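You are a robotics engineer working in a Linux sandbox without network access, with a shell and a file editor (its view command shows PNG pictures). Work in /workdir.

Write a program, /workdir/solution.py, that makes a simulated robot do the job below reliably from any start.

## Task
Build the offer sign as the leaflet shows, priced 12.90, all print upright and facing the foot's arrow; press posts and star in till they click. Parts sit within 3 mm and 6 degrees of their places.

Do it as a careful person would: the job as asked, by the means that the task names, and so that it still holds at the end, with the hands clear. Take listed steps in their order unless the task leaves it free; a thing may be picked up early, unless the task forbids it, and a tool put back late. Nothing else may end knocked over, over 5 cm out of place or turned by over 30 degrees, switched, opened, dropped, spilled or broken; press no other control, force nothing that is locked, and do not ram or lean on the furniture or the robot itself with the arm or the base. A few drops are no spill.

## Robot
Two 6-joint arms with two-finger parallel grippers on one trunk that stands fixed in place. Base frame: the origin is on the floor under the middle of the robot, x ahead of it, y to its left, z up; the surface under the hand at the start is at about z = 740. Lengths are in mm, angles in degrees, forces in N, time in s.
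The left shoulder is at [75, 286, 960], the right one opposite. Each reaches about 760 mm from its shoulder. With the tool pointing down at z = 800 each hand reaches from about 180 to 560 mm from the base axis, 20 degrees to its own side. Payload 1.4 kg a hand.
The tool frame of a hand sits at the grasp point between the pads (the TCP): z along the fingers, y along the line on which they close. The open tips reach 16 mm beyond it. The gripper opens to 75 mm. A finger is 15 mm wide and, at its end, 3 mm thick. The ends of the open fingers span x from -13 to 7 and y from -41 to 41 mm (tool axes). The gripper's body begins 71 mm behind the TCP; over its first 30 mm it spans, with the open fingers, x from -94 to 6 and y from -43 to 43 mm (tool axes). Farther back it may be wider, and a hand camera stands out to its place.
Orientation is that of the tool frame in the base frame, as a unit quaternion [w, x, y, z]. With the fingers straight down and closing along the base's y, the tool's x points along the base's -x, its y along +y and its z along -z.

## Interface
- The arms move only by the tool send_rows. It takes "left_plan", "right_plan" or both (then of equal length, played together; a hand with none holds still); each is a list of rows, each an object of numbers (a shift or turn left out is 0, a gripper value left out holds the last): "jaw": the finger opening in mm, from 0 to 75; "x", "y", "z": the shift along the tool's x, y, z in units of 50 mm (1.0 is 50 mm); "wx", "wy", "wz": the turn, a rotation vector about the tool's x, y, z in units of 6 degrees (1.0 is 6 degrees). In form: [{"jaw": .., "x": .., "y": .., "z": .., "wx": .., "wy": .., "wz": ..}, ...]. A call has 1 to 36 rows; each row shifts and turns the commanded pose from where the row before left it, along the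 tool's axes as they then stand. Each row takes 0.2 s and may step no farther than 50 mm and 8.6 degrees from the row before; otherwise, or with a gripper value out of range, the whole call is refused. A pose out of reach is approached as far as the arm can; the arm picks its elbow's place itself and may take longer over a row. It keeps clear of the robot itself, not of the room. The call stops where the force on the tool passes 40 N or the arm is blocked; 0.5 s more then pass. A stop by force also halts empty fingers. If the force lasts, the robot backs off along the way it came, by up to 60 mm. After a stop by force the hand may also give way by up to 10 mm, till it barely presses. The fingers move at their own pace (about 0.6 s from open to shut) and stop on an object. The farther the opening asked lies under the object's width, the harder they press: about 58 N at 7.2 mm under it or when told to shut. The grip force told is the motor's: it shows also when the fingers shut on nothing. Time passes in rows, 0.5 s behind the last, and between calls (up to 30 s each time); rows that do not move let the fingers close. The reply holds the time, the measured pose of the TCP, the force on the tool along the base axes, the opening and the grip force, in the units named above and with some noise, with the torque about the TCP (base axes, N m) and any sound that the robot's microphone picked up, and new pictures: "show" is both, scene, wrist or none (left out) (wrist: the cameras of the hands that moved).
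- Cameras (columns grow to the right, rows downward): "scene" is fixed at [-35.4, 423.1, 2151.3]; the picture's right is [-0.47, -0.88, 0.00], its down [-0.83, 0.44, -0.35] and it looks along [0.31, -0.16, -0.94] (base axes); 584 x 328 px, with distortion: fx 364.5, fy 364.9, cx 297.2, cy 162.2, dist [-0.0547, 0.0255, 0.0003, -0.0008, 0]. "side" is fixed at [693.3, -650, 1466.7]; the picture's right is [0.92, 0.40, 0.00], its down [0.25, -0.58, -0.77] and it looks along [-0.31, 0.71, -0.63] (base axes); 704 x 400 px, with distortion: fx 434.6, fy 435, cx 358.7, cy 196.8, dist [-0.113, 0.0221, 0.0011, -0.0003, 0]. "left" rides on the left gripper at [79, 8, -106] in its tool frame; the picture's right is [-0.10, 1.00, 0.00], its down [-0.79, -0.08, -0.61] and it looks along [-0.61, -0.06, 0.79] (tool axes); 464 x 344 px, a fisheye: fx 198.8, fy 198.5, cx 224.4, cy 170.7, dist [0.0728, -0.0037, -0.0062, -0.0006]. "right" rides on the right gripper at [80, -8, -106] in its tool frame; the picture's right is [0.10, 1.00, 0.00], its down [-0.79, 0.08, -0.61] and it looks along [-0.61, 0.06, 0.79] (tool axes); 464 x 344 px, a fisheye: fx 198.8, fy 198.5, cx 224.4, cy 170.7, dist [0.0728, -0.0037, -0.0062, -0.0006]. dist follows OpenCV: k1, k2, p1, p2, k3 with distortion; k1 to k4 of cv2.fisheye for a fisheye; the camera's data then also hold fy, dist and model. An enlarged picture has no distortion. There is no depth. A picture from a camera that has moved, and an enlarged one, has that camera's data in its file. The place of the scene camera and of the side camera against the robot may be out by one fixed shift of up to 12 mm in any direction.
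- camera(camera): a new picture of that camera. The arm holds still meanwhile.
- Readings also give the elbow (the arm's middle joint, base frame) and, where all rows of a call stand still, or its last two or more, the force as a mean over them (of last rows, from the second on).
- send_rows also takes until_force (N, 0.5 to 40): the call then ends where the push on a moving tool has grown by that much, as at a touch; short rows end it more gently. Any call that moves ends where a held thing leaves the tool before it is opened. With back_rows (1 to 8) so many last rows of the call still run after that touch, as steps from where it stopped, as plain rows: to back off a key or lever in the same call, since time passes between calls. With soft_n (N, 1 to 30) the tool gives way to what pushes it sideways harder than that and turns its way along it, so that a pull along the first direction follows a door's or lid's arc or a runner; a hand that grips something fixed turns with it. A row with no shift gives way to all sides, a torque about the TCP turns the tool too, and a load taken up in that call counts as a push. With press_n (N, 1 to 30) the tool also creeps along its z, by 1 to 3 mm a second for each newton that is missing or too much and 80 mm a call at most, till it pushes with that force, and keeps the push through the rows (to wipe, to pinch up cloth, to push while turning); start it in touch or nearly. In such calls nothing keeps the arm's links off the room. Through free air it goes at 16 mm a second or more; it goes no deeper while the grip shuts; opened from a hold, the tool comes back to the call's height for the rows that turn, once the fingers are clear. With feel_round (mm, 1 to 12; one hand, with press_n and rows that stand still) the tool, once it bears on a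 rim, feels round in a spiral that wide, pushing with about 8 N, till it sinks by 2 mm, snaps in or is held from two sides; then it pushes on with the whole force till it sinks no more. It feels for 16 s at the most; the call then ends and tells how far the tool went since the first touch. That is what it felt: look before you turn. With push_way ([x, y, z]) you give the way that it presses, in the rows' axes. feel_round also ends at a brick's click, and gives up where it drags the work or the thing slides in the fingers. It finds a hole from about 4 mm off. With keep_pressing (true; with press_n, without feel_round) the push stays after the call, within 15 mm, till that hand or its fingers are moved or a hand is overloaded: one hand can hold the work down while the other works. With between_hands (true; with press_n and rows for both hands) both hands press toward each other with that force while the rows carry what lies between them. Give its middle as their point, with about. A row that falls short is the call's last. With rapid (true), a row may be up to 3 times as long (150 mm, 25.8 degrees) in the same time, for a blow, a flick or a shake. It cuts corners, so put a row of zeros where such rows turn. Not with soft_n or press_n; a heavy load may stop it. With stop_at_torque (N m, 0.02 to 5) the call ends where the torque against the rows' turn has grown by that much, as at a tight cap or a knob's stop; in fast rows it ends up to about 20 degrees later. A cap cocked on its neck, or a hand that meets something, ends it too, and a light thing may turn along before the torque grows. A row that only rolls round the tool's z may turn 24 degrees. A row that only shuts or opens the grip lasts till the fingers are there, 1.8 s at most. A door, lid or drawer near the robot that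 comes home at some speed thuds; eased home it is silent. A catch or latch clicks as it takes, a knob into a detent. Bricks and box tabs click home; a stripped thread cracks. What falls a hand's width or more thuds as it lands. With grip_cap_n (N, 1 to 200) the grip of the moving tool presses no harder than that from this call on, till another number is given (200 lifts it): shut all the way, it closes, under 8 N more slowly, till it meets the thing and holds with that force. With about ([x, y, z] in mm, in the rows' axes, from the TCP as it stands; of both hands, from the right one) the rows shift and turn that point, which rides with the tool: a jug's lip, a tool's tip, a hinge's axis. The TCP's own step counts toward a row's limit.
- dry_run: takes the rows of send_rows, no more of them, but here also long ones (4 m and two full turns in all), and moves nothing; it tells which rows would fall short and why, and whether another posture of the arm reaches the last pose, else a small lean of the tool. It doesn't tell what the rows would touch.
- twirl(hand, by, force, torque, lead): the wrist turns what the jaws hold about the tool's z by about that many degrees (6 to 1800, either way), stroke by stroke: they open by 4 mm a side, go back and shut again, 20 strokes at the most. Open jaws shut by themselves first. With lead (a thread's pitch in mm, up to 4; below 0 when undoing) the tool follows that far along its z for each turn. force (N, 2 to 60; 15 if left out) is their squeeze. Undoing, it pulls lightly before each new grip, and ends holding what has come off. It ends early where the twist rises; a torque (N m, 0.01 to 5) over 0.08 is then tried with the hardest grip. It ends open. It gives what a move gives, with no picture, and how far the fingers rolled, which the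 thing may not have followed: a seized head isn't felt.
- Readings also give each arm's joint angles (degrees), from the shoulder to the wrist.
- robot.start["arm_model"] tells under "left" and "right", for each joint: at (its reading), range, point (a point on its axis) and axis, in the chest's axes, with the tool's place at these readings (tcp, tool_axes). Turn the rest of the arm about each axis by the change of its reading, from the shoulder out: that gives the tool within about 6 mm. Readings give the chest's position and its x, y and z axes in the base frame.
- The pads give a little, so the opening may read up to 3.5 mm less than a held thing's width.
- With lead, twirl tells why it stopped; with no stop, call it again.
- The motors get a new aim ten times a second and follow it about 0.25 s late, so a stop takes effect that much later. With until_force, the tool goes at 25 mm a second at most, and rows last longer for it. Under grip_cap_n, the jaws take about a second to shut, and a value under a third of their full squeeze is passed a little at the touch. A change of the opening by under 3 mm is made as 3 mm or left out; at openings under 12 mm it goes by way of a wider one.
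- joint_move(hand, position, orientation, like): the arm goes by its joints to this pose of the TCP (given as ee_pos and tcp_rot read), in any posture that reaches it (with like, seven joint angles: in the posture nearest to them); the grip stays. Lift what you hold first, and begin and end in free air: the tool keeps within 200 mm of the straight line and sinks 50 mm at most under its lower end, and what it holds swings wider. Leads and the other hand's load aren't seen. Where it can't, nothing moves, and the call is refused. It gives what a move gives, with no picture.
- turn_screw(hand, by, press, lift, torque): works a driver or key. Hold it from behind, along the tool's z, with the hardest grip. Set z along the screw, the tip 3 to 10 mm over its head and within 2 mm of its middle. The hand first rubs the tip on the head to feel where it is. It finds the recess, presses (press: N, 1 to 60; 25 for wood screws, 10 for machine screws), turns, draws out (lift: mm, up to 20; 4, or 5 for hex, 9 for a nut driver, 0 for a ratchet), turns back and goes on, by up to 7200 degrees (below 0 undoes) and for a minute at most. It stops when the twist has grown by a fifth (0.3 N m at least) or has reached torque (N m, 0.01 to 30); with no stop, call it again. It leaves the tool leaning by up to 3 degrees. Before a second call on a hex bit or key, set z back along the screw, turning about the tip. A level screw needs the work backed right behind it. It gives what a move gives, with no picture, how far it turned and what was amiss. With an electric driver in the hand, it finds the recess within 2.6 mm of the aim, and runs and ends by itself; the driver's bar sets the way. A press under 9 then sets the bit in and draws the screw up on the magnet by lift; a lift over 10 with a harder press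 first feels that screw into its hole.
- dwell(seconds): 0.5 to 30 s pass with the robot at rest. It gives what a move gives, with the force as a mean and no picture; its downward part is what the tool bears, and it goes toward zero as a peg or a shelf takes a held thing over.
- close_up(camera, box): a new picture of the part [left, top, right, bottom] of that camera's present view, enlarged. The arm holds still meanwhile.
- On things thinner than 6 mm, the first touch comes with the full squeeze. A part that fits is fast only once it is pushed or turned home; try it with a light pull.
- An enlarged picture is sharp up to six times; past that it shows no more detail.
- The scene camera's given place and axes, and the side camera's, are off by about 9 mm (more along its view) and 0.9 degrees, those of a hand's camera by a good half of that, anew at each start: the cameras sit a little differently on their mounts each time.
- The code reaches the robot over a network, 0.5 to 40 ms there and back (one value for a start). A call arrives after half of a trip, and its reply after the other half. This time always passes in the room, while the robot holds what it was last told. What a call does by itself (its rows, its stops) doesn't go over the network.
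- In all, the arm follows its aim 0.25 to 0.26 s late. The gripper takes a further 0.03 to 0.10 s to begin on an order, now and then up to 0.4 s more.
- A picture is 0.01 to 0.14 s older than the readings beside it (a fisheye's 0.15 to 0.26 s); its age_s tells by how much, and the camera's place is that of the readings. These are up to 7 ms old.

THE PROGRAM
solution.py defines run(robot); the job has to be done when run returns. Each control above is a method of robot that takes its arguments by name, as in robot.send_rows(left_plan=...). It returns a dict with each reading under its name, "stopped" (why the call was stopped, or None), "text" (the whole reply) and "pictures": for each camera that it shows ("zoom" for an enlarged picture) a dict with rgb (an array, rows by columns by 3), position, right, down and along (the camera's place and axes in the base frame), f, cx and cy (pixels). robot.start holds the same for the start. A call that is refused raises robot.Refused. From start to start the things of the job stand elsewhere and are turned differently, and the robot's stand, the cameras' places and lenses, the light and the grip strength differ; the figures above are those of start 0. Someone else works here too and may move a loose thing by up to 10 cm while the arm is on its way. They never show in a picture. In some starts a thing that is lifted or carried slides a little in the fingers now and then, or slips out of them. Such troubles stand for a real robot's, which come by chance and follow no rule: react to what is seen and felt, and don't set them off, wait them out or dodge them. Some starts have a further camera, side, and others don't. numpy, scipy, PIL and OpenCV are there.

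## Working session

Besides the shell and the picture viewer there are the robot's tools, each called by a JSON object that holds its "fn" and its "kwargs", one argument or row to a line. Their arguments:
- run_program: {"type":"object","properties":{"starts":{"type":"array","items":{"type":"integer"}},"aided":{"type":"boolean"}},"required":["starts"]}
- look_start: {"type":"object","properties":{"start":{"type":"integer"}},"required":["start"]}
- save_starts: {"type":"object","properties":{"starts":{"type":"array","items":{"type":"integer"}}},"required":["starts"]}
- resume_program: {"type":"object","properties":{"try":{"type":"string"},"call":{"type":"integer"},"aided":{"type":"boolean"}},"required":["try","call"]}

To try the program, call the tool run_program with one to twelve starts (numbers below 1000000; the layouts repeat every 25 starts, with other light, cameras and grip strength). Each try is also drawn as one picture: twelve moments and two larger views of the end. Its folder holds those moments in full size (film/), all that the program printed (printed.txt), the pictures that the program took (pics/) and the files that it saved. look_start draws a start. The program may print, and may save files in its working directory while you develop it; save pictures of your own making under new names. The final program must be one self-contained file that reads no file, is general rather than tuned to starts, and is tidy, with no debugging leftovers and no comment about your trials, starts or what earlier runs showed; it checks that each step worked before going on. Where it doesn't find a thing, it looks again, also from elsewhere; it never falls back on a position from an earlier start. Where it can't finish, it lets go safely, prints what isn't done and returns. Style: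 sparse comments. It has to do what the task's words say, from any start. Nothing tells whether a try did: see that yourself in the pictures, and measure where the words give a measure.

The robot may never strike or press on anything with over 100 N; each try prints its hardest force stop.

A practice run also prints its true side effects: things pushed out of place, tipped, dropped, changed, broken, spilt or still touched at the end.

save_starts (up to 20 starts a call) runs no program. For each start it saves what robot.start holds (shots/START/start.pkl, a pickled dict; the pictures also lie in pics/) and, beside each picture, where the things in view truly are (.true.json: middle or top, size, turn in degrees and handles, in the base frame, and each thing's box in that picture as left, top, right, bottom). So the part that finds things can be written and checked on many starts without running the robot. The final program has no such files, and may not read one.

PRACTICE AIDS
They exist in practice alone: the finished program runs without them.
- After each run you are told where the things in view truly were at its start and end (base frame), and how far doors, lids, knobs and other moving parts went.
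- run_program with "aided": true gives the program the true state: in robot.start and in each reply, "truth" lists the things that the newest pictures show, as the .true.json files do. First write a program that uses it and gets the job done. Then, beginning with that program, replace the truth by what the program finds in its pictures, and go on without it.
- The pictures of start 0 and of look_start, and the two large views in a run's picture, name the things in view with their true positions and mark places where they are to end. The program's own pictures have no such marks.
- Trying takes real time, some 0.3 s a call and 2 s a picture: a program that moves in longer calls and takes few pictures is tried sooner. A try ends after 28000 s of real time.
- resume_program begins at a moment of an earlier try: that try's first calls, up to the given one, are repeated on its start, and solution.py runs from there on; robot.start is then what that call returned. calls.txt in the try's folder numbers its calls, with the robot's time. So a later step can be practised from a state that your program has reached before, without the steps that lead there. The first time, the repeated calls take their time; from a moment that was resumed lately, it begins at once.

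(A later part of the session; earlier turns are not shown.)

```bash
cd /workdir; cat src/f_cell.py; cat src/dbg.py
```

```text
# ---------------------------------------------------------------- the work place: pictures, clearance, routes

def lens_curve(lens):
    """Distances from the axis in a pinhole picture and, for each, in this camera's own."""
    k = lens['dist']
    if lens.get('model') == 'fisheye':
        t = np.linspace(0, 1.45, 300)
        return np.tan(t), t * np.polyval([k[3], k[2], k[1], k[0], 1], t ** 2)
    r = np.linspace(0, 1.2, 300)
    return r, r * np.polyval([k[1], k[0], 1], r ** 2)


def rescale(xy, source, target):
    r = np.linalg.norm(xy, axis=-1, keepdims=True) + 1e-9
    return xy / r * np.interp(r, source, target)


def zoom_box(lens, points, least):
    """The box of the camera's picture whose enlargement shows these points (in the camera's axes)."""
    xy = np.clip(points[:, :2] / np.maximum(points[:, 2:], 10), -1.5, 1.5)
    middle, half = (xy.max(0) + xy.min(0)) / 2, np.maximum(np.ptp(xy, axis=0) / 2, least)
    want = np.array([middle - half, middle + half])
    straight, bent = lens_curve(lens)
    centre, size = np.array([lens['cx'], lens['cy']]), np.array(lens['rgb'].shape[1::-1])
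    box = rescale(want, straight, bent)
    for _ in range(6):
        got = rescale(np.array(list(itertools.product(*box.T))), bent, straight)
        box = box + rescale(want, straight, bent) - rescale(np.array([got.min(0), got.max(0)]), straight, bent)
    low, high = box * lens['f'] + centre
    low = np.clip(np.floor(low), 0, size - 12)
    return [int(v) for v in (*low, *np.clip(np.ceil(high), low + 12, size))]


def around(point, radius):
    return np.asarray(point, float) + radius * np.r_[np.eye(3), -np.eye(3)]


def outline(*frames):
    return np.concatenate([apply(f.pose, np.concatenate(f.shape.corners)) for f in frames])


def box_gap(P, M, boxes):
    local = apply(inv(M), P).astype(np.float32)
    gaps = []
    for middle, half in boxes:
        x, y, z = (np.abs(local - middle.astype(np.float32)) - half.astype(np.float32)).T
        outside = np.sqrt(np.maximum(x, 0) ** 2 + np.maximum(y, 0) ** 2 + np.maximum(z, 0) ** 2)
        gaps.append(outside + np.minimum(np.maximum(np.maximum(x, y), z), 0))
    return np.min(gaps, axis=0)


def gaps(P, r, things, reach=60, floor=TABLE):
    """For each set of balls, the room between them and the table and things; the larger balls get a wider berth."""
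    points = P.reshape(-1, 3).astype(np.float32)
    gap = points[:, 2] - floor
    for thing in things:
        corners = outline(thing)
        near = np.flatnonzero(np.all((points > corners.min(0) - reach - 50) & (points < corners.max(0) + reach + 50), axis=1))
        if len(near):
            gap[near] = np.minimum(gap[near], box_gap(points[near], thing.pose, thing.shape.boxes))
    return np.minimum((gap.reshape(P.shape[:-1]) - np.where(r > 12.5, r * 1.2, r)).min(-1), reach)


def hand_gaps(poses, opening, things, least=0):
    balls = hand_beads(opening)
    balls = balls[balls[:, 3] > least]
    return gaps(spread(poses, balls), balls[:, 3], things, 15)


def apart(P, r, Q, s):
    """For each set of balls, the least gap to any of the other sets."""
    mine, theirs = [(radii > 7) | (np.arange(len(radii)) % 6 == 0) for radii in (r, s)]
    between = cdist(P[:, mine].reshape(-1, 3), Q[:, theirs].reshape(-1, 3)) - np.tile(s[theirs], len(Q))
    return (between.min(1).reshape(len(P), -1) - r[mine]).min(1) - 12


STAND = Frame('stand', np.eye(4), Shape().block(-130, 164, -500, 500, 600, 861).block(-130, 125, -400, 400, 861, 895)
              .block(-200, 10, -70, 70, 895, 1800))
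WALLS = Shape().block(0, 200, -2000, 200, 0, 2000).block(-1000, 200, 0, 200, 0, 2000)  # behind the table and at its left end
PARKS = np.array([[92, -30, 100, 82, 0, 0], [92, -30, 100, 82, 0, 90], [60, -30, 100, 82, 0, 0], [30, -30, 100, 82, 0, 0]])
LOADED_PARKS = np.array([[heading, lean, 90 - lean, 70, 0, 0] for heading in (50, 35, 20, 5, -10) for lean in (0, -15)])


class Cell:
    """The robot and what is known to stand round it."""

    def __init__(self, robot):
        self.robot, self.belief, self.things, self.table = robot, Belief(), [], None
        self.touched, self.fast = None, set()  # the thing last gripped, and the parts that have clicked in
        self.rng, self.walls = np.random.default_rng(1), Frame('walls', shift(850, 560), WALLS)
        self.left, self.right = self.arms = Arm(self, 'left'), Arm(self, 'right')
        self.lens = robot.start['pictures']['scene']
        self.camera = Frame('scene', camera_pose(self.lens))
        self.belief.loosen(self.camera, (9, 9, 12, 0.9, 0.9, 0.9))

    def call(self, name, **arguments):
        reply = getattr(self.robot, name)(**arguments)
        if 'left_ee_pos' in reply:
            for arm in self.arms:
                arm.read(reply)
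        heard = str(reply.get('heard'))
        if 'pop' in heard:
            self.fast.discard(self.touched)
        elif 'snap' in heard or 'click' in heard:
            self.fast.add(self.touched)
        return reply

    def other(self, arm):
        return self.left if arm is self.right else self.right

    def hands(self):
        return self.left.body + self.right.body

    def family(self, thing):
        return [thing] + [t for t in self.things if thing in t.chain()[1:]]

    def without(self, *things):
        return [t for t in self.things if t not in things]

    def picture(self, eye, points):
        """An enlarged view of these points, from a hand's camera or (with the cell as eye) from the scene camera."""
        box = zoom_box(eye.lens, apply(inv(eye.camera.pose), points), 0.08 if eye is self else 0.17)
        return View(self.call('close_up', camera=eye.camera.name, box=box)['pictures']['zoom'], eye.camera)

    def fit(self, jobs, tries=500):
        return Fit(self.belief, jobs, self.things + self.hands(), tries)

    def clearance(self, arm, q, opening=None, load=None, things=None, alone=False):
        """For each posture, the room round the arm and its load; alone: once the other arm is parked."""
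        P, r = arm.balls(q, opening, load)
        gap = gaps(P, r, (self.without(arm.held) if things is None else things) + [STAND, self.walls])
        upper, hand = arm.links(np.atleast_2d(q))[1], (r > 12.5) & (r < 35)
        spine = np.concatenate([spread(upper, beads((0, 0, 0), (0, 0, 180), 30)), upper[:, None, :3, 3] - [0, 0, 40]], axis=1)
        gap = np.minimum(gap, (np.linalg.norm(P[:, hand, None] - spine[:, None], axis=-1).min(2) - r[hand]).min(1) - 50)
        other = self.other(arm)
        if alone:
            return np.minimum(gap, apart(P, r, *other.balls(PARKS[0] * other.mirror, shoulder=True)))
        return np.minimum(gap, apart(*arm.balls(q, opening, load, True), *other.balls(other.q, shoulder=True)))

    def over_table(self, arm, q):
        """How far inside the table's edge a load is carried."""
        return inset(self.table, arm.links(q)[-1][..., :3, 3]) if arm.held else np.inf

    def route(self, arm, goal, opening=None, margin=22):
        """Postures that lead to the goal clear of everything, or None."""
        def space(q):
            return np.minimum(self.clearance(arm, q, opening, arm.load()), np.maximum(self.over_table(arm, q) - 50, 12))

        def distance(a, b):
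            return np.linalg.norm((a - b) * [7, 7, 5, 3, 3, 2], axis=-1)

        ends = np.array([arm.q, goal])
        tight = np.minimum(space(ends), margin) - 1.5
        if tight[1] < -6 or room(goal) < -5:
            return None

        def free(a, b):
            q = np.linspace(a, b, int(distance(a, b) / 14) + 2)
            return np.all(space(q) > np.minimum((tight[:, None] + margin / 150 * distance(q, ends[:, None])).min(0), margin))

        if free(*ends):
            return [goal]
        hands = arm.links(ends)[-1]
        raised = np.concatenate([arm.posture(shift(z=z) @ hands) for z in (30, 60, 100, 150)])
        for count in (150, 500):
            mix = self.rng.uniform(0, 1, (count, 1))
            loose = ends[0] * mix + ends[1] * (1 - mix) + self.rng.normal([0, -14, -4, -8, 0, 0], [14, 18, 18, 22, 18, 18], (count, 6))
            loose = np.clip(loose, LOW, HIGH)
            nodes = np.r_[ends, raised[room(raised) > -1], loose[space(loose) > margin]]
            cost, checked = distance(nodes[:, None], nodes) + 30, set()
            for _ in range(count):
                previous = dijkstra(cost, indices=1, return_predecessors=True)[1]
                path = [0]
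                while path[-1] not in (1, -9999):
                    path.append(previous[path[-1]])
                if path[-1] != 1:
                    break
                for a, b in zip(path, path[1:]):
                    if (a, b) not in checked and not free(nodes[a], nodes[b]):
                        cost[a, b] = cost[b, a] = 0
                        break
                    checked.add((a, b))
                else:
                    return list(nodes[path[1:]])
        return None

    def travel(self, arm, *goals, jaw=None):
        """Takes the arm to the first of these postures that it finds a way to."""
        arm.resync()
        for margin, goal in itertools.product((22, 10), goals):
            path = self.route(arm, goal, max(jaw or 0, arm.opening), margin)
            if path:
                return arm.follow(path, jaw=jaw, rest=2)
        raise Trouble(f'the {arm.side} arm found no free way')

    def glide(self, arm, G, speed=14.0, **options):
        """Moves the hand straight to a pose."""
        here = arm.hand.pose
        count = int(norm(delta(here, G)) / 8) + 1
        path = arm.posture(np.array([blend(here, G, t) for t in np.arange(1, count + 1) / count]))
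        arm.follow(np.clip(path, LOW - 2, HIGH + 2), speed, **options)

    def settle(self, arm, G, tolerance=1.0, point=(0, 0, 0), tries=8):
        """Nudges the joints until a point of the hand lies where it does at G; tells how far off it stays."""
        for attempt in range(tries + 1):
            miss = norm((apply(G, point) - apply(arm.hand.pose, point)) * [1, 1, 0.6])
            change = arm.posture(G) - arm.q
            if (miss < tolerance and np.abs(change[3:]).max() < 1.0) or attempt == tries:
                return miss
            hang = arm.hang(arm.q)
            lead = arm.lead() - hang
            slack = np.sign(change) * np.clip(0.7 * FRICTION - np.sign(change) * lead, 0, 1.2 * FRICTION)
            aim = arm.q + hang + np.clip(lead + 0.7 * change + slack * (np.abs(change) > 0.2), -2.5, 2.5)
            arm.send([aim] * (3 if arm.q[2] < 50 else 1))  # stretched out, the arm is slow to come to rest

    def park(self, arm):
        goals = (LOADED_PARKS if arm.held else PARKS) * arm.mirror
        goals = [q for q in goals if self.clearance(arm, q, load=arm.load(), alone=True)[0] > 12]
        goals.sort(key=lambda q: -min(self.over_table(arm, q), 90))
        if not goals or np.abs(arm.q - goals[0]).max() > 5:
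            self.travel(arm, *goals)

    def viewpoints(self, arm, points, ways, busy=None):
        """Postures, the best first, in which the camera sees the points from about one of these directions.

        busy: postures that the other arm is going to take."""
        middle, count = (points.max(0) + points.min(0)) / 2, 12000
        ways = np.array(ways) / np.linalg.norm(ways, axis=1)[:, None]
        d = ways[self.rng.integers(len(ways), size=count)] + self.rng.normal(0, 0.5, (count, 3))
        d /= np.linalg.norm(d, axis=1)[:, None]
        stretch, askance = self.rng.uniform(1, 2.4, count), self.rng.uniform(-35, 35, count)
        side = cross(d, self.rng.normal(size=(count, 3)))
        side /= np.linalg.norm(side, axis=1)[:, None]
        C = np.tile(np.eye(4), (count, 1, 1))
        C[:, :3] = np.dstack([side, cross(side, d), -d, middle + d * stretch[:, None] * max(140, 0.7 * norm(np.ptp(points, axis=0)))])
        q = arm.posture(C @ spin(0, self.rng.uniform(-36, -12, count)) @ spin(1, askance) @ inv(arm.camera.local))
        merit = (d @ ways.T).max(1) - 0.2 * stretch - (askance / 90) ** 2 - np.abs(q - arm.q).sum(1) / 2000
        order = np.array([k for k in np.argsort(-merit) if room(q[k]) > 3 and d[k, 2] > 0.1], int)
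        other, safe = self.other(arm), []
        Q, s = other.balls(other.q if busy is None else np.vstack([other.q, busy]), load=other.load(), shoulder=True)
        while len(order) and len(safe) < 30:
            batch, order = order[:80], order[80:]
            gap = self.clearance(arm, q[batch], load=arm.load(), alone=True)
            gap = np.minimum(gap, apart(*arm.balls(q[batch], shoulder=True), Q, s))
            merit[batch] -= np.maximum(60 - gap, 0) / 100
            safe += list(batch[gap > 32])
        for k in safe:
            eye = C[k, :3, 3]
            length = np.linalg.norm(points - eye, axis=1)
            depth = cast(eye, (points - eye) / length[:, None], self.things + [other.hand, *other.fingers])[0]
            blocked = (cdist(np.linspace(eye, middle, 12), Q[0][s > 16]) - s[s > 16]).min() < 5
            merit[k] -= 0.7 * np.mean(depth < length - 25) + blocked
        return list(q[sorted(safe, key=lambda k: -merit[k])])

    def stations(self, arm):
        """Postures in which an arm holds its load well clear over the table, within the other arm's reach."""
        G = np.tile(np.eye(4), (4000, 1, 1))
        G[:, :3, :3] = Rotation.from_quat(self.rng.normal(size=(len(G), 4))).as_matrix()
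        G[:, :3, 3] = self.rng.uniform((280, -220, TABLE + 110), (580, 260, TABLE + 400), (len(G), 3))
        q = arm.posture(G)
        q = q[(room(q) > 10) & (inset(self.table, G[:, :3, 3]) > 80)]
        return q[self.clearance(arm, q, load=arm.load(), alone=True) > 35]

    def face(self, arm, points, ways, busy=None):
        """Takes the arm to a viewpoint, if it finds one."""
        for q in self.viewpoints(arm, points, ways, busy)[:3]:
            if self.route(arm, q):
                self.travel(arm, q)
                return True
        return False
# ---- development only
import pickle, time, io, base64, zlib, traceback
np.set_printoptions(precision=1,suppress=True,linewidth=200)
def overlay(view,targets,scene,scale=1.5,gap=5):
    e=Edges(view,targets,scene,[],gap)
    im=cv2.resize(view.rgb[:,:,::-1],None,fx=scale,fy=scale,interpolation=cv2.INTER_CUBIC)
    for u in e.uv: cv2.circle(im,tuple(np.rint(((u+.5)*scale-.5)*8).astype(int).tolist()),6,(255,0,255),-1,cv2.LINE_AA,3)
    return im
DBG=dict(n=0,calls=0,t=0,reply=None,truth=None,log=open('log.txt','w'))
def log(*a):
    print(f"[{DBG['calls']} {DBG['t']:.0f}s]",*a,file=DBG['log'],flush=True)
def say(*a): log(*a); print(f"[{DBG['calls']} {DBG['t']:.0f}s]",*a)
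def trace(F,tag=''):
    n=DBG['n']+1
    for v,t in F.jobs:
        DBG['n']+=1; cv2.imwrite(f"o_{DBG['n']:03d}_{tag}_{v.camera.name}.jpg",overlay(v,t,F.scene),[1,88])
    seen=[t for t in dict.fromkeys(F.targets) if F.targets.count(t)>=10]
    log(f'  fit#{n}',tag,'d%.1f'%norm(F.state),' '.join('%s %.0f/%.0f'%(t.name[:4]+t.name[4:].partition(' ')[2][:1],100*F.support(t),100*F.weakest(t)) for t in seen))
_call=Cell.call
def call(self,name,**a):
    r=_call(self,name,**a); DBG['calls']+=1; DBG['t']=r.get('time_s',DBG['t']); DBG['reply']=r
    if r.get('truth'): DBG['truth']=r['truth']
    extra=[l[:250] for l in r['text'].splitlines() if l.strip() and 'allow a turn' not in l and not l.startswith(('time_s','left_','right_','chest','picture','zoom','stops so far','stopped in'))] if name!='close_up' else []
    if r['stopped'] or extra: log('   !',name,r['stopped'],extra)
    return r
Cell.call=call
def truths():
    T={}
    for t in DBG['truth'] or []: T.setdefault(t['name'],[]).append(t)
    return T
def _globals():
    return {k:v for k,v in globals().items() if isinstance(v,(type,Shape,Kind,Frame,Print)) and (not isinstance(v,type) or v.__module__==Frame.__module__)}
def checkpoint(job,tag,extra=None):
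    ids={id(v):k for k,v in _globals().items()}; ids[id(job.robot)]='robot'; ids[id(FINGERS[0])]='F0'; ids[id(FINGERS[1])]='F1'; ids.update({id(s):'L%d'%k for k,s in enumerate(LIMBS)})
    class P(pickle.Pickler):
        def persistent_id(s,o):
            if isinstance(o,np.ndarray) and o.dtype==np.uint8 and o.ndim==3: return 'rgb %d %d'%o.shape[:2]
            return ids.get(id(o))
    b=io.BytesIO(); steps=job.steps; job.steps=[]
    P(b).dump((job,dict(extra or {},t=DBG['t'],st=[{k:getattr(s,k) for k in ('part','way','entered','pressed','misses','done','allowed')} for s in steps]),DBG['calls']))
    job.steps=steps
    open(f"ck_{DBG['calls']:04d}_{tag}.b64",'w').write(base64.b64encode(zlib.compress(b.getvalue())).decode())
def restore(robot,text):
    G=_globals(); G.update(robot=robot,F0=FINGERS[0],F1=FINGERS[1],L0=LIMBS[0],L1=LIMBS[1],L2=LIMBS[2])
    class U(pickle.Unpickler):
        def persistent_load(s,k): return np.zeros([int(v) for v in k.split()[1:]]+[3],np.uint8) if k.startswith('rgb ') else G[k]
    job,extra,DBG['calls']=U(io.BytesIO(zlib.decompress(base64.b64decode(text)))).load()
    return job,extra

def snap(j,tag):
    eyes,points=DBG['eyes']; e=eyes[-1]
    v=j.picture(e,points); DBG['n']+=1; cv2.imwrite(f"o_{DBG['n']:03d}_{tag}_{e.side}.jpg",overlay(v,j.things,j.things+j.hands()),[1,88])

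def rectify(j,eyes,part):
    v=j.picture(eyes[-1],outline(part)); P=np.concatenate(part.shape.corners); lo,hi=P.min(0)-6,P.max(0)+6; k=7 if hi[0]<60 else 5
    sg=np.sign(apply(inv(part.pose),v.camera.pose[:3,3])[1])
    x,z=np.meshgrid(np.arange(lo[0],hi[0],1/k),np.arange(hi[2],lo[2],-1/k)); y=sg*(2.5 if hi[0]<60 else 9)
    im=sample(v.rgb,v.project(apply(part.pose,np.dstack([x,0*x+y,z])))[0])[:,:,::-1].copy()
    for e in part.shape.edges:
        if abs(e[:,1]-y).max()<.1: cv2.line(im,*[(int((p[0]-lo[0])*k),int((hi[2]-p[2])*k)) for p in e],(255,0,255),1)
    cv2.imwrite('rect_%s.png'%part.name.split()[-1],im)

_glide=Cell.glide
def glide(self,arm,G,*a,**k):
    _glide(self,arm,G,*a,**k); d=apply(arm.hand.pose,PAD)-apply(G,PAD)
    if norm(d)>7: log('   glide miss',arm.side,d,'want',arm.posture(G),'q',arm.q,'lead',arm.lead(),'bias',arm.bias)
Cell.glide=glide
_seated=Job.seated
def seated(self,step,eyes):
    r=_seated(self,step,eyes)
    if DBG.get('rect') and step.part.name in DBG['rect']: rectify(self,eyes,step.part)
    return r
Job.seated=seated

def keep(j,hull,tag):
    DBG['k']=DBG.get('k',0)+1; ims=[]
    for v,m in hull.sights[-(3 if tag=='near' else 11):]:
        im=cv2.resize(v.rgb,(232,232))[:,:,::-1].astype(float); im[...,2]+=120*np.maximum(cv2.resize(m[...,0],(232,232)),0); im[...,0]+=90*(cv2.resize(m[...,0],(232,232))==0); ims.append(im.clip(0,255).astype(np.uint8))
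    ims+=[0*ims[0]]*(-len(ims)%6); cv2.imwrite(f"h_{DBG['k']:02d}_{tag}.jpg",np.vstack([np.hstack(ims[k:k+6]) for k in range(0,len(ims),6)]))
    checkpoint(j,'hull%02d'%DBG['k'],dict(figs=j.figures,shape=hull.shape,views=[(cv2.imencode('.jpg',v.rgb,[1,95])[1].tobytes(),v.f,v.centre,v.camera.pose) for v,m in hull.sights],truth=DBG['truth']))
```

```bash
cd /workdir; cat src/d_find.py; cat lg.sh t12.py t17.py t18.py
```

```text
# ---------------------------------------------------------------- finding things on the table

CELL = 4.0
GRID = np.stack(np.meshgrid(np.arange(0, 1100, CELL), np.arange(-720, 840, CELL), indexing='ij'), axis=-1)
RIM = 65


def look_up(chart, P):
    cells = np.clip(np.rint((P[..., :2] - GRID[0, 0]) / CELL).astype(int), 0, np.array(chart.shape) - 1)
    return chart[cells[..., 0], cells[..., 1]]


def inset(outline, P):
    """How far inside a convex outline points lie."""
    return -(P[..., :2] @ outline[:, :2].T + outline[:, 2]).max(-1)


class Plan:
    """Pictures redrawn as maps of the table: at a given height, from -1 (not that colour) to 1, or 0 if unseen."""

    def __init__(self, views, hands):
        self.views, self.layers, self.clear = views, {}, []
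        for view in views:
            uv = np.stack(np.meshgrid(*[np.arange(0, n, 4) for n in view.size]), axis=-1)
            free = np.isinf(cast(view.camera.pose[:3, 3], view.rays(uv.reshape(-1, 2)), hands)[0])
            free = cv2.erode(free.reshape(uv.shape[:2]).astype(np.float32), np.ones((5, 5)))
            self.clear.append(cv2.resize(free, tuple(view.size.tolist())))

    def layer(self, colour, height):
        if (colour, height) not in self.layers:
            total, seen = 0, 0
            for view, clear in zip(self.views, self.clear):
                uv, depth = view.project(np.dstack([GRID, np.full(GRID.shape[:2], TABLE + height)]))
                uv = np.clip(uv, -9, 999)
                weight = (view.inside(uv) & (depth > 20)) * sample(clear, uv)
                total, seen = total + weight * (2 * sample(view.mask(colour), uv) - 1), seen + weight
            self.layers[colour, height] = cv2.GaussianBlur((total / np.maximum(seen, 1)).astype(np.float32), (0, 0), 0.7)
        return self.layers[colour, height]

    def table(self):
        """The outline of as much of the table as is in view."""
        teal = cv2.erode((self.layer('table', 0) > 0.5).astype(np.uint8), np.ones((3, 3)))
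        count, labels, stats, _ = cv2.connectedComponentsWithStats(teal)
        areas = stats[1:, cv2.CC_STAT_AREA]
        if count < 2 or areas.max() < 400:
            raise Trouble('the table is not in view')
        hull = ConvexHull(GRID[np.isin(labels, 1 + np.flatnonzero(areas > 0.2 * areas.max()))]).equations
        return hull - [0, 0, CELL]

    def candidates(self, family, others, within=None):
        """The best poses, clear of other things, for a thing and the parts that stand in it; with their scores."""
        spots = [(colour, apply(inv(family[0].pose) @ f.pose, p)) for f in family for colour, p in f.shape.spots]
        colours = [colour for colour, _ in spots]
        weights = np.array([colours.count(c) ** -0.5 for c in colours])
        layers = [self.layer(c, round(p[2] / 10) * 10) * np.float32(w) for (c, p), w in zip(spots, weights / weights.sum())]
        places, yaws = GRID[RIM // 2:-RIM // 2, RIM // 2:-RIM // 2], np.arange(0, 360, 4)
        rows, columns = places.shape[:2]
        layers, scores = [np.pad(layer, RIM) for layer in layers], np.zeros((len(yaws), rows, columns), np.float32)
        for score, yaw in zip(scores, yaws):
            offsets = np.rint(apply(turn(z=yaw), [p for _, p in spots])[:, :2] / CELL).astype(int) + RIM + RIM // 2
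            for layer, (i, j) in zip(layers, offsets):
                score += layer[i:i + rows, j:j + columns]
        scores[:, inset(self.table(), places) < 5] = -1
        for other in others:
            scores[:, np.all(np.abs(apply(inv(other.pose), np.dstack([places, np.full((rows, columns), TABLE)]))
                                    - other.shape.boxes[0][0])[..., :2] < other.shape.boxes[0][1][:2] + 6, axis=2)] = -1
        if within:
            scores[:, np.linalg.norm(places - family[0].pose[:2, 3], axis=2) > within] = -1
        found = []
        for _ in range(4):
            k, i, j = np.unravel_index(scores.argmax(), scores.shape)
            found.append((float(scores[k, i, j]), flat(*places[i, j], yaws[k])))
            scores[np.abs(wrap(yaws - yaws[k])) < 40, max(i - 15, 0):i + 15, max(j - 15, 0):j + 15] = -1
        return found

    def find(self, family, others, within=None):
        """The candidate that colours and fitted edges bear out best, or None."""
        thing, before, best = family[0], family[0].local, (0.9, None)
        found = self.candidates(family, others, within)
        for score, thing.local in found:
            if score > max(found[0][0] - 0.4, 0.25):
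                belief = Belief()
                belief.loosen(thing, (5, 5, 0, 0, 0, 2.5))
                rating = score + Fit(belief, [(view, family) for view in self.views], family, 150).support(*family)
                if rating > best[0]:
                    best = rating, thing.local
        thing.local = before
        return best[1]


class Print:
    """How dark a face is, on a grid from its top left corner."""

    def __init__(self, corner, cell, rows):
        self.corner, self.cell, self.grid = corner, cell, np.array([[int(c) for c in row] for row in rows.split()])

    def match(self, view, M, scene=()):
        """How well a view bears out this print on a part at this pose; 1 at best."""
        (rows, columns), cell, face = self.grid.shape, self.cell, M @ self.corner
        x, z = np.meshgrid(np.arange(-1.5, columns * cell + 2), -np.arange(-1.5, rows * cell + 2))
        P, eye = apply(face, np.dstack([x, 0 * x, z])), view.camera.pose[:3, 3]
        middles = P[2 + cell // 2:-2:cell, 2 + cell // 2:-2:cell].reshape(-1, 3)
        length = np.linalg.norm(middles - eye, axis=1)
        rays = (middles - eye) / length[:, None]
        seen = (rays @ face[:3, 1] > 0.3) & view.inside(view.project(middles)[0]) & (cast(eye, rays, scene)[0] > length - 2)
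        dark = -sample(view.tone, view.project(P)[0]).mean(2)
        patches = np.array([dark[i:i + rows * cell, j:j + columns * cell].reshape(rows, cell, columns, cell).mean((1, 3)).ravel()[seen]
                            for i in range(5) for j in range(5)])
        if seen.mean() < 0.5 or np.ptp(patches, axis=1).min() < 8:
            return 0.0
        return float(np.corrcoef(self.grid.ravel()[seen], patches)[0, 1:].max())


FIGURES = {figure: Print(shift(-14, -2.5, 56), 4, rows) for figure, rows in {
    '0': '0045300 0674740 1820480 2810391 3810391 2810391 1830581 0575841 0145311',
    '1': '0026300 0589500 0419500 0008500 0007500 0007500 0007500 1558752 1344442',
    '2': '0145400 0763770 1410380 0000770 0016820 0177100 1771000 3986662 2444442',
    '5': '0455550 0974440 0940000 0856620 1653571 0000273 1310272 1664661 0144310',
    '7': '0554451 0444581 0000560 0003810 0008500 0039200 0068000 1186000 1143100',
    '9': '0156400 1874850 3910490 3810381 1643561 0143361 0210460 1554630 0244200'}.items()}
NAME_PRINT = Print(shift(-70, -2.5, 39), 5, """
    0003430344003314324231334000 0003632665347364437573555100 0013633675155044928673676000 0001502664353644434241534100
    1110000000000000000000000011 4334343332144434444424344334 3433423222133222223222222323""")
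HEADER_PRINT = Print(shift(-70, -2.5, 36), 5, """
    9977786868787888888899999999 5621140316333888334344844334 2720131212023599441124911232
    2622241114333899441131910332 5532153617233899664454944534 9888687868687999999889999999""")
CASSETTE_STRIPE = Print(shift(-42, -9, 21), 7, '999999999999 999999999999 000000000000')
RAIL_SLOT = Print(shift(-27, 9, 18) @ turn(x=-90), 3, '000000000000000000 ' * 2 + '000299999999992000 ' * 2 + '000000000000000000 ' * 2)


def read_figure(view, M):
    """The figure printed on a tile at this pose, or None."""
    match, figure = max((glyph.match(view, M), figure) for figure, glyph in FIGURES.items())
    return figure if match > 0.88 else None


# ---------------------------------------------------------------- finding a part that has fallen, however it lies

SIDES = Rotation.create_group('O').as_matrix()


def middle_of(shape):
    corners = np.concatenate(shape.corners)
    return (corners.min(0) + corners.max(0)) / 2


@functools.cache
def filling(shape):
    """Points spread evenly through a shape, from its middle."""
    corners = np.concatenate(shape.corners)
    P = np.random.default_rng(0).uniform(corners.min(0), corners.max(0), (6000, 3))
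    P = P[np.any([(P @ planes[:, :3].T + planes[:, 3]).max(1) < -0.6 for planes in shape.planes], axis=0)] - middle_of(shape)
    chosen, distance = [], np.linalg.norm(P, axis=1)
    for _ in range(70):
        chosen.append(P[distance.argmax()])
        distance = np.minimum(distance, np.linalg.norm(P - chosen[-1], axis=1))
    return np.array(chosen)


def laid(shape, M):
    """The nearest pose in which a shape rests on the table on one of its sides."""
    up = M[2, :3] * (np.abs(M[2, :3]) == np.abs(M[2, :3]).max())
    up = M[:3, :3] @ up / norm(up)
    axis = cross(up, EZ)
    M = turn(*axis / (norm(axis) + 1e-9) * np.arccos(min(up[2], 1)) / DEG, about=apply(M, middle_of(shape))) @ M
    return shift(z=TABLE - apply(M, np.concatenate(shape.corners))[:, 2].min()) @ M


class Hull:
    """Where views show something of a shape's colour that the known things do not account for."""

    def __init__(self, shape, things, table):
        self.shape, self.table, self.sights, self.rng = shape, table, [], np.random.default_rng(0)
        self.heights = np.full(GRID.shape[:2], TABLE)
        for thing in [t for t in things if t.shape is not LEAFLET]:
            local = apply(inv(thing.pose), np.dstack([GRID, np.full(GRID.shape[:2], TABLE)]))[..., :2]
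            for middle, half in thing.shape.boxes:
                under = np.all(np.abs(local - middle[:2]) < half[:2] - 0.4, axis=2)
                self.heights[under] = np.maximum(self.heights[under], apply(thing.pose, middle)[2] + half[2])

    def add(self, view, scene):
        """Turns a view into a map from -1 (the part is not there) over 0 (it cannot be told) to 1."""
        colour, eye = self.shape.colours[0], view.camera.pose[:3, 3]
        uv = np.stack(np.meshgrid(*[np.arange(0, n, 2) for n in view.size]), axis=-1)
        rays = view.rays(uv.reshape(-1, 2))
        depth, owner, expected = cast(eye, rays, scene)
        bare = np.isinf(depth) & (inset(self.table, eye + rays * ((TABLE - eye[2]) / np.minimum(rays[:, 2:], -1e-6))) > 4)
        plain = np.array([f.shape not in (LEAFLET, NAME, HEADER, TILE, STAR) for f in scene])[owner] * expected
        behind = {name: (bare if name == 'table' else plain == COLOURS.index(name)).reshape(uv.shape[:2]).astype(np.uint8)
                  for name in ('table', 'wood', 'dark') if name != colour}
        kernel = np.ones((2 * int(view.f / 400 + 1.5) + 1,) * 2)
        telling = cv2.erode(sum(behind.values()), kernel)
        strange = 1 - np.max([view.mask(name)[::2, ::2] * cv2.dilate(there, kernel) for name, there in behind.items()], axis=0)
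        own = cv2.morphologyEx(view.mask(colour), cv2.MORPH_CLOSE, kernel)[::2, ::2] if colour else strange  # metal only mirrors
        vote = 2 * np.maximum(own, 0.75 * strange * telling) - 1
        far = np.minimum(depth, 1e4) * (rays @ view.camera.pose[:3, 2])
        self.sights.append((view, np.dstack([np.minimum(vote, telling), far.reshape(uv.shape[:2])]).astype(np.float32)))

    def vote(self, P):
        total, weight = 0, 0.4
        for view, maps in self.sights:
            uv, depth = view.project(P)
            vote, far = np.moveaxis(sample(maps, np.clip(uv / 2, -9, 999)), -1, 0)
            share = view.inside(uv) * (depth > 20) * (depth < far + 3) * np.minimum(view.f / np.maximum(depth, 20), 2) ** 0.5
            total, weight = total + share * vote, weight + share
        return total / weight

    def rate(self, poses):
        return self.vote(spread(poses, filling(self.shape) + middle_of(self.shape))).mean(1)

    def seeds(self):
        """Places, far apart, where the views agree that there is something."""
        grid, under = GRID[::2, ::2], self.heights[::2, ::2]
        votes = np.max([self.vote(np.dstack([grid, under + z])) for z in (3, 12, 22, 40, 70)], axis=0)
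        votes, places = cv2.GaussianBlur(np.where(inset(self.table, grid) > 0, np.maximum(votes, -0.1), -0.2), (0, 0), 1.5), []
        while len(places) < 4:
            places.append(grid.reshape(-1, 2)[votes.argmax()])
            votes[np.linalg.norm(grid - places[-1], axis=2) < 80] = -1
        return places

    def rest(self, place):
        """The score and pose, resting on whatever is near this place, that the views bear out best."""
        def dropped(R, xy):
            P = np.einsum('nij,kj->nki', R, filling(self.shape)) + np.c_[xy, np.zeros(len(xy))][:, None]
            z = (look_up(self.heights, P) - P[..., 2]).max(1) + 0.7
            poses = np.tile(np.eye(4), (len(R), 1, 1))
            poses[:, :3, :3], poses[:, :3, 3] = R, np.c_[xy, z]
            return poses, self.rate(poses @ shift(*-middle)) - 0.001 * (z - TABLE) - (inset(self.table, xy) < 0)

        def turns(vectors):
            return Rotation.from_rotvec(vectors * DEG).as_matrix()

        rng, middle, count = self.rng, middle_of(self.shape), 2500
        tall = np.ptp(filling(self.shape) @ SIDES[:, 2].T, axis=0)
        R = SIDES[rng.choice(24, count, p=(1 / tall) / (1 / tall).sum())]
        R = turns(rng.normal(0, 20, (count, 3)) * rng.integers(2, size=(count, 1))) @ turns(rng.uniform(0, 360, (count, 1)) * EZ) @ R
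        inside = filling(self.shape)[rng.integers(70, size=count)]
        poses, scores = dropped(R, place + rng.normal(0, 6, (count, 2)) - np.einsum('nij,nj->ni', R, inside)[:, :2])
        for keep in np.geomspace(200, 10, 22).astype(int):
            best = np.argsort(-scores)[:keep]
            parents, size = poses[rng.choice(best, 400)], np.exp(rng.uniform(-1.2, 2.6, (400, 1)))
            change = rng.normal(size=(400, 3)) * size * np.where(rng.random((400, 1)) < 0.6, EZ, 1)
            flips = np.where(rng.random((400, 1, 1)) < 0.2, SIDES[rng.integers(24, size=400)], np.eye(3))
            more = dropped(turns(change) @ parents[:, :3, :3] @ flips, parents[:, :2, 3] + rng.normal(size=(400, 2)) * size)
            poses, scores = np.r_[poses[best], more[0]], np.r_[scores[best], more[1]]
        return float(scores.max()), poses[scores.argmax()] @ shift(*-middle)
#!/bin/bash
# lg.sh RUN [pattern]
grep -E "${2:-==|hover [0-9]|guide|seated \[|click|TROUBLE|!}" runs/$1/log.txt | sed 's/^\[\([0-9]*\) [0-9]*s\]/\1/; s/  */ /g; s/\[ /[/g; s/\] hand \[.*/]/; s/\. \]/]/g' | cut -c1-${W:-140}
from ck import *
from mock import show
def job(path):
    j,e,c=load('runs/'+path+'.b64'); j.list_steps(e['figs'])
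    for s,d in zip(j.steps,e['st']): s.__dict__.update({k:v for k,v in d.items() if k!='allowed' or len(v)==len(s.rows)})
    return j
if __name__=='__main__':
  for p in sys.argv[1:]:
    j=job(p); print(p,planar(j.foot.pose),j.walls.local[:2,3],[a.offsets().round(1) for a in j.arms],[(a.root.local-a.base)[:3,3].round() for a in j.arms])
    O=Outlook(j,[])
    O.total(O.exact,j.foot.pose[None],np.zeros(1))
    for st in O.steps:
        off,things,_=O.offers(st)
        print('  ',show(j,st,st.best(j,j.foot.pose,*O.offers(st))),{a.side[0]:(int(np.isfinite(t).sum()),round(float(t.max()),1),round(float(st.merits(a,t,j.foot.pose[None]).max()),1),round(float(st.merits(a,0*np.nan_to_num(t,neginf=0)+12,j.foot.pose[None]).max()),1)) for a,(t,_) in off.items()})
from ck import *
def hull(path):
    j,e,c=load('runs/'+path+'.b64'); V=[]
    for jpg,f,centre,M in e['views']:
        rgb=cv2.imdecode(np.frombuffer(jpg,np.uint8),1); V.append(View(dict(rgb=rgb,f=f,cx=centre[0]+.5,cy=centre[1]+.5),Frame('c',M)))
    return j,e,V
if __name__=='__main__':
  for path,name in [('039_start2/ck_*hull05','star'),('039_start2/ck_*hull01','name slat'),('039_start2/ck_*hull03','tile'),('039_start1/ck_*hull03','tile'),('039_start1/ck_*hull05','rail')]:
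    j,e,V=hull(path); col=e['shape'].colours[0]
    T=[t for t in e['truth'] if name in t['name'] and t['centre'][2]<756 and 'block' not in t['name']]; print(path,col,T and T[0]['centre'])
    if not T: T=[dict(centre=[511,259,743])]
    for v in V:
        P=np.array(T[0]['centre'],float)+np.array([(x,y,0) for x in range(-60,61,2) for y in range(-60,61,2)]); uv,z=v.project(P); ok=v.inside(uv)&(z>20)
        if ok.mean()<.5: continue
        s=cv2.GaussianBlur(v.rgb.astype(np.float32),(0,0),.8); L=np.log(s+10); a,b,val=L[...,0]-L[...,1],L[...,2]-L[...,1],s.max(2)
        teal=(a<-.11)&(a>-.5)&(abs(b)<.15)&(val>55); a,b,val=a-np.median(a[teal])-.22,b-np.median(b[teal])+.02,val/np.median(val[teal])
        u=np.rint(uv[ok]).astype(int); A,B,Vv,m=[x[u[:,1],u[:,0]] for x in (a,b,val,v.mask(col))]
        k=np.argsort({'orange':-A,'yellow':B,'white':-Vv,'dark':Vv}[col])[:300]
        print('   f%.0f a %.2f b %.2f v %.2f mask %.2f'%(v.f,np.median(A[k]),np.median(B[k]),np.median(Vv[k]),m[k].mean()),s[u[k,1],u[k,0]].mean(0).round())
from t17 import *
for path in sys.argv[1:]:
    j,e,V=hull(path); t0=time.time(); H=Hull(e['shape'],j.things,j.table)
    for v in V: H.add(v,j.things)
    F=sorted(map(H.rest,H.seeds()),key=lambda f:-f[0])
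    print(path,'%.0fs'%(time.time()-t0),[('%.2f'%s,apply(M,middle_of(e['shape'])).round().tolist()) for s,M in F[:2]])
```

```bash
cd /workdir; grep -v "fit#" runs/040_start3/log.txt | cut -c1-210 | head -120
```

```text
[37 79s] walls [974. 698.]
[46 106s]   which way [17.5 10.2 10.2 10.2] [67.3  0.  21.7  0. ]
[50 111s]   which way [87.6 48.3] [99.5  0. ]
[54 115s]   which way [44.6 13.5 18.8 13.5] [91.1  0.  65.2  0. ]
[61 134s]   which way [60.5  7.4 13.2  8.4] [99.6  8.2  0.   0. ]
[61 134s] unsure []
[67 144s] foot goal [435.  15. -20.]
[67 144s] stroke left 22 22 foot w1.09
[78 172s] grasp miss [ 2.8 -0.6  0.3  0.3  0.8  0.1]
[79 174s] shut 29.8 [ 2.4  0.4 -0.  -0.   0.6 -0. ]
[83 182s] drag [442.1  19.1 -16.4] [435.  15. -20.] tilt 0.7 z 741.8 [-3.   2.8 -0.6]
[87 187s] drag [441.4  18.3 -16.6] [435.  15. -20.] tilt 0.4 z 741.3 [-3.2  4.4  0.8]
[91 192s] drag [440.3  17.9 -17.5] [435.  15. -20.] tilt 1.0 z 742.4 [-4.3  1.9  1.6]
[97 200s] foot at [440.5  18.6 -17.1] [450.0, 25.0, 757.0]
[97 200s] foot goal [435.  15. -20.]
[97 200s] stroke left 3 3 foot w1.09
[103 218s] grasp miss [-0.8 -0.3 -0.6  0.1 -0.2  0. ]
[104 220s] shut 29.8 [-0.6  1.1 -0.4  0.2  0.  -0. ]
[108 225s] drag [437.8  16.2 -18.4] [435.  15. -20.] tilt 0.7 z 741.2 [-1.6  1.8 -0.7]
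[114 232s] foot at [438.7  18.  -17.8] [449.0, 24.0, 757.0]
[114 232s] foot goal [435.  15. -20.]
[114 232s] stroke left 2 2 foot w1.09
[124 251s] grasp miss [-1.4 -0.5 -0.5  0.2 -0.2 -0.1]
[125 252s] shut 29.8 [-0.5 -0.1 -0.4  0.1 -0.2  0.1]
[129 257s] drag [437.6  16.6 -18.5] [435.  15. -20.] tilt 0.4 z 740.5 [-2.1  2.  -0.3]
[135 265s] foot at [437.8  17.1 -18.1] [448.0, 23.0, 757.0]
[135 265s] foot goal [435.  15. -20.]
[135 265s] stroke left 2 2 foot w1.09
[141 281s] grasp miss [ 0.2  0.3 -0.   0.2  0.2 -0.3]
[142 282s] shut 29.8 [ 0.6  0.5  0.   0.2  0.3 -0.3]
[146 287s] drag [436.6  14.6 -18.8] [435.  15. -20.] tilt 0.2 z 740.1 [ 0.5  0.7 -0.4]
[152 294s] foot at [437.7  16.9 -18.2] [448.0, 23.0, 757.0]
[152 294s] foot goal [435.  15. -20.]
[152 294s] stroke left 2 2 foot w1.09
[158 311s] grasp miss [-0.3  0.3 -0.2  0.2 -0.2 -0.2]
[159 312s] shut 29.8 [-0.1  1.3 -0.2  0.1 -0.  -0.2]
[163 317s] drag [436.3  14.4 -19. ] [435.  15. -20.] tilt 0.5 z 741.1 [ 2.  -1.6  0.3]
[169 325s] foot at [437.1  16.2 -18.4] [448.0, 22.0, 757.0]
[169 325s] foot goal None
[169 325s] == post right m22 x0 z120 yaw90 p58 r0 s0 [1. 1.]
[183 365s] grasp miss [-2.  -0.5 -0.3  0.  -0.  -0. ]
[184 366s] shut 23.5 [-2.4  0.1 -0.5  0.  -0.1 -0. ]
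[186 370s] lifted 23.5
[187 370s]     guesses [ 6.6  1.4 -1.  -1.7 -1.1 -1.7 -1.2 -2.4 -1.5]
[187 370s] in hand [-0.1 -3.4 -2.5 -1.3  0.  -0. ]
[193 385s]     guesses [25.7 19.9  6.9  6.4 -0.8 -1.5 -2.8 -7.6 -9. ]
[193 385s] in hand [ 0.1 -2.8 -2.7 -0.6  0.  -0.3]
[200 392s] hover 6 miss 0.7 seen [-0.5  0.5  0.6] at [-4.6 -3.4 -4.2] hand [ 0.  -2.8 -2.9 -0.7  0.  -0.3]
[201 394s]   guide -3 1 1 0 0 0 1.5 [-2.5 -2.6  1.7] [-7.8  5.8 -0.3]
[202 397s]   guide -6 0 1 0 1 1 2 [-0.3 -0.7  8.7] [-7.9  6.2  0.1]
[203 399s]   guide -7 0 0 0 0.8 0.8 2.5 [ 1.  -0.5 15.6] [-0.4 -0.2 -0. ]
[204 401s]   guide -22 0 0 0 0 0 3 [ 0.8  0.1 19.4] [ 0.6 -0.1  0. ]
[205 403s] press 8 [0.  3.  2.1 6.2 3.1 0. ] False
[211 409s] seated [ 0.1  0.2  0.2 -0.2  0.7  0.4] [ 0.1  0.2  0.2 -0.2  0.7  0.4]
[211 409s] == post left m11 x0 z145 yaw-0 p30 r0 s0 [-1. -1.]
[224 433s] grasp miss [-0.7  0.1 -0.4  0.1 -0.2  0. ]
[225 434s] shut 17.4 [-1.3  0.  -0.3  0.  -0.3  0. ]
[229 445s]   guide -22 0 0 0 0 0 3 [-0.   2.5 21.7] [-0.3 -0.  -0. ]
[230 447s] press 8 [0.  3.1 1.9 3.8 0.4 0.1] False
[231 448s] press 13 [0.  5.1 3.1 6.3 0.7 0.1] False
[237 455s] seated [-0.1  0.3  0.6 -0.3  0.4  0.4] [-0.1  0.3  0.6 -0.3  0.4  0.4]
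[237 455s] == post left m15 x0 z145 yaw-0 p30 r0 s0 [-1. -1.]
[249 474s] grasp miss [-3.7 -0.2 -3.1  0.2 -0.3 -0.1]
[250 476s] shut 17.4 [-3.6 -0.3 -3.1  0.2 -0.3 -0.1]
[254 488s]   guide -22 0 0 0 0 0 3 [ 0.2  2.7 21.3] [-0.1  0.  -0. ]
[255 489s] press 8 [0.  3.1 1.9 3.8 0.5 0. ] False
[256 491s] press 13 [0.  5.1 3.1 6.3 0.8 0.1] False
[263 498s] seated [-0.2  0.1  0.4 -0.5  0.4 -0.1] [-0.2  0.1  0.4 -0.5  0.4 -0.1]
[263 498s] TROUBLE the post does not go home
[276 522s] == post left m20 x0 z145 yaw-0 p30 r0 s0 [-1. -1.]
[288 542s] grasp miss [ 3.1  2.   3.4 -0.5  0.7  0.1]
[289 544s] shut 17.4 [ 3.4  1.4  3.3 -0.2  0.7  0.1]
[292 554s]   guide -22 0 0 0 0 0 3 [ 0.3  0.8 21.4] [ 0.  -0.2  0.2]
[293 556s] press 8 [0.  3.1 1.9 3.8 0.6 0. ] False
[294 557s] press 13 [0.  5.1 3.1 6.2 0.8 0.1] False
[300 564s] seated [-0.2 -0.   0.4 -0.5  0.6  0.3] [-0.2 -0.   0.4 -0.5  0.6  0.3]
[300 564s] == post left m10 x0 z145 yaw-0 p30 r0 s0 [-1. -1.]
[306 577s]    glide miss left [-4.5  2.9 -5.6] want [-34.9  51.2  44.7  51.6  -8.5 -15.3] q [-35.   51.7  44.5  52.9  -8.6 -15.5] lead [ 0.4  0.5  0.4 -1.3  0.5  0.5] bias [ 0.  -0.1  0.4 -0.2  0.  -0. ]
[310 581s] grasp miss [-0.1  0.7  0.3  0.3 -0.  -0.1]
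[311 583s] shut 17.4 [-0.3  0.8  0.2  0.3 -0.  -0.1]
[315 594s]   guide -22 0 0 0 0 0 3 [-0.   2.9 20.9] [-0.3 -0.2 -0.1]
[316 596s] press 8 [0.  3.1 1.9 3.9 0.5 0. ] False
[317 597s] press 13 [0.  5.1 3.1 6.4 0.8 0.1] False
[321 604s]    glide miss left [-1.5 -0.2 -8.4] want [-35.9  44.7  49.2  53.   -9.2 -15.7] q [-36.   45.3  49.8  52.8  -9.5 -15.8] lead [-0.1 -1.2  0.1  0.6 -0.2 -0.3] bias [ 0.  -0.1  0.4 -0.2  0.  -0. ]
[323 604s] seated [-0.2  0.   0.6 -0.5  0.2  0.2] [-0.2  0.   0.6 -0.5  0.2  0.2]
[323 604s] == post left m19 x0 z145 yaw-0 p30 r0 s0 [-1. -1.]
[335 623s] grasp miss [-0.2  0.3  0.7 -0.  -0.   0. ]
[336 624s] shut 17.4 [-0.1  0.   0.7  0.1  0.   0.1]
[339 635s]   guide -22 0 0 0 0 0 3 [-0.3  1.  21.1] [-0.1 -0.2 -0.1]
[340 636s] press 8 [0.  3.1 1.9 3.8 0.5 0. ] False
[341 638s] press 13 [0.  5.1 3.1 6.4 0.8 0.1] False
[347 645s] seated [-0.  -0.   0.6 -0.4  0.3 -0. ] [-0.  -0.   0.6 -0.4  0.3 -0. ]
[347 645s] TROUBLE the post does not go home
[361 670s] == post left m20 x0 z145 yaw-0 p30 r0 s0 [-1. -1.]
[371 688s] grasp miss [ 3.2  1.   2.  -0.1  0.8  0.2]
[372 689s] shut 17.4 [ 2.8  1.   1.9 -0.2  0.7  0.2]
[376 701s]   guide -22 0 0 0 0 0 3 [ 1.1  0.6 21.3] [-0.2 -0.1 -0.1]
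[377 702s] press 8 [0.  3.1 1.9 3.8 0.5 0. ] False
[378 704s] press 13 [0.  5.1 3.1 6.2 0.7 0.1] False
[385 712s] seated [-0.3  0.2  0.5 -0.4  0.2 -0. ] [-0.3  0.2  0.5 -0.4  0.2 -0. ]
[385 712s] == post left m18 x0 z145 yaw-0 p30 r0 s0 [-1. -1.]
[396 730s] grasp miss [ 0.1  0.7  0.9  0.1  0.3 -0.2]
[397 732s] shut 17.4 [-0.1  0.6  1.   0.1  0.3 -0.2]
[401 743s]   guide -22 0 0 0 0 0 3 [ 0.7  2.6 21.4] [-0.3  0.1 -0.2]
[402 744s] press 8 [0.  3.1 1.9 3.7 0.4 0.1] False
[403 746s] press 13 [0.  5.1 3.1 6.2 0.6 0.1] False
[409 752s] seated [-0.2  0.1  0.6 -0.5  0.2 -0.1] [-0.2  0.1  0.6 -0.5  0.2 -0.1]
[409 752s] == post left m19 x0 z145 yaw-0 p30 r0 s0 [-1. -1.]
[422 773s] grasp miss [-0.7  1.2 -1.1 -0.   0.3  0.1]
[423 774s] shut 17.4 [-1.3  0.9 -0.2 -0.1  0.1 -0.3]
[427 786s]   guide -22 0 0 0 0 0 3 [ 0.   1.6 21.3] [-0.1 -0.1 -0.1]
[428 788s] press 8 [0.  3.1 1.9 3.8 0.5 0. ] False
[429 789s] press 13 [0.  5.1 3.1 6.2 0.7 0.1] False
[435 796s] seated [-0.2  0.1  0.4 -0.3  0.2 -0.2] [-0.2  0.1  0.4 -0.3  0.2 -0.2]
[435 796s] TROUBLE the post does not go home
[448 819s] == post left m21 x0 z145 yaw-0 p30 r0 s0 [-1. -1.]
[459 838s] grasp miss [ 1.9 -0.1  3.7 -0.2  0.4  0.2]
[460 840s] shut 17.4 [ 2.8 -0.3  4.2 -0.1  0.2  0.1]
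[464 852s]   guide -22 0 0 0 0 0 3 [ 0.2  0.9 21.7] [ 0.1 -0.1  0.1]
[465 853s] press 8 [0.  3.1 1.9 3.8 0.6 0. ] False
```

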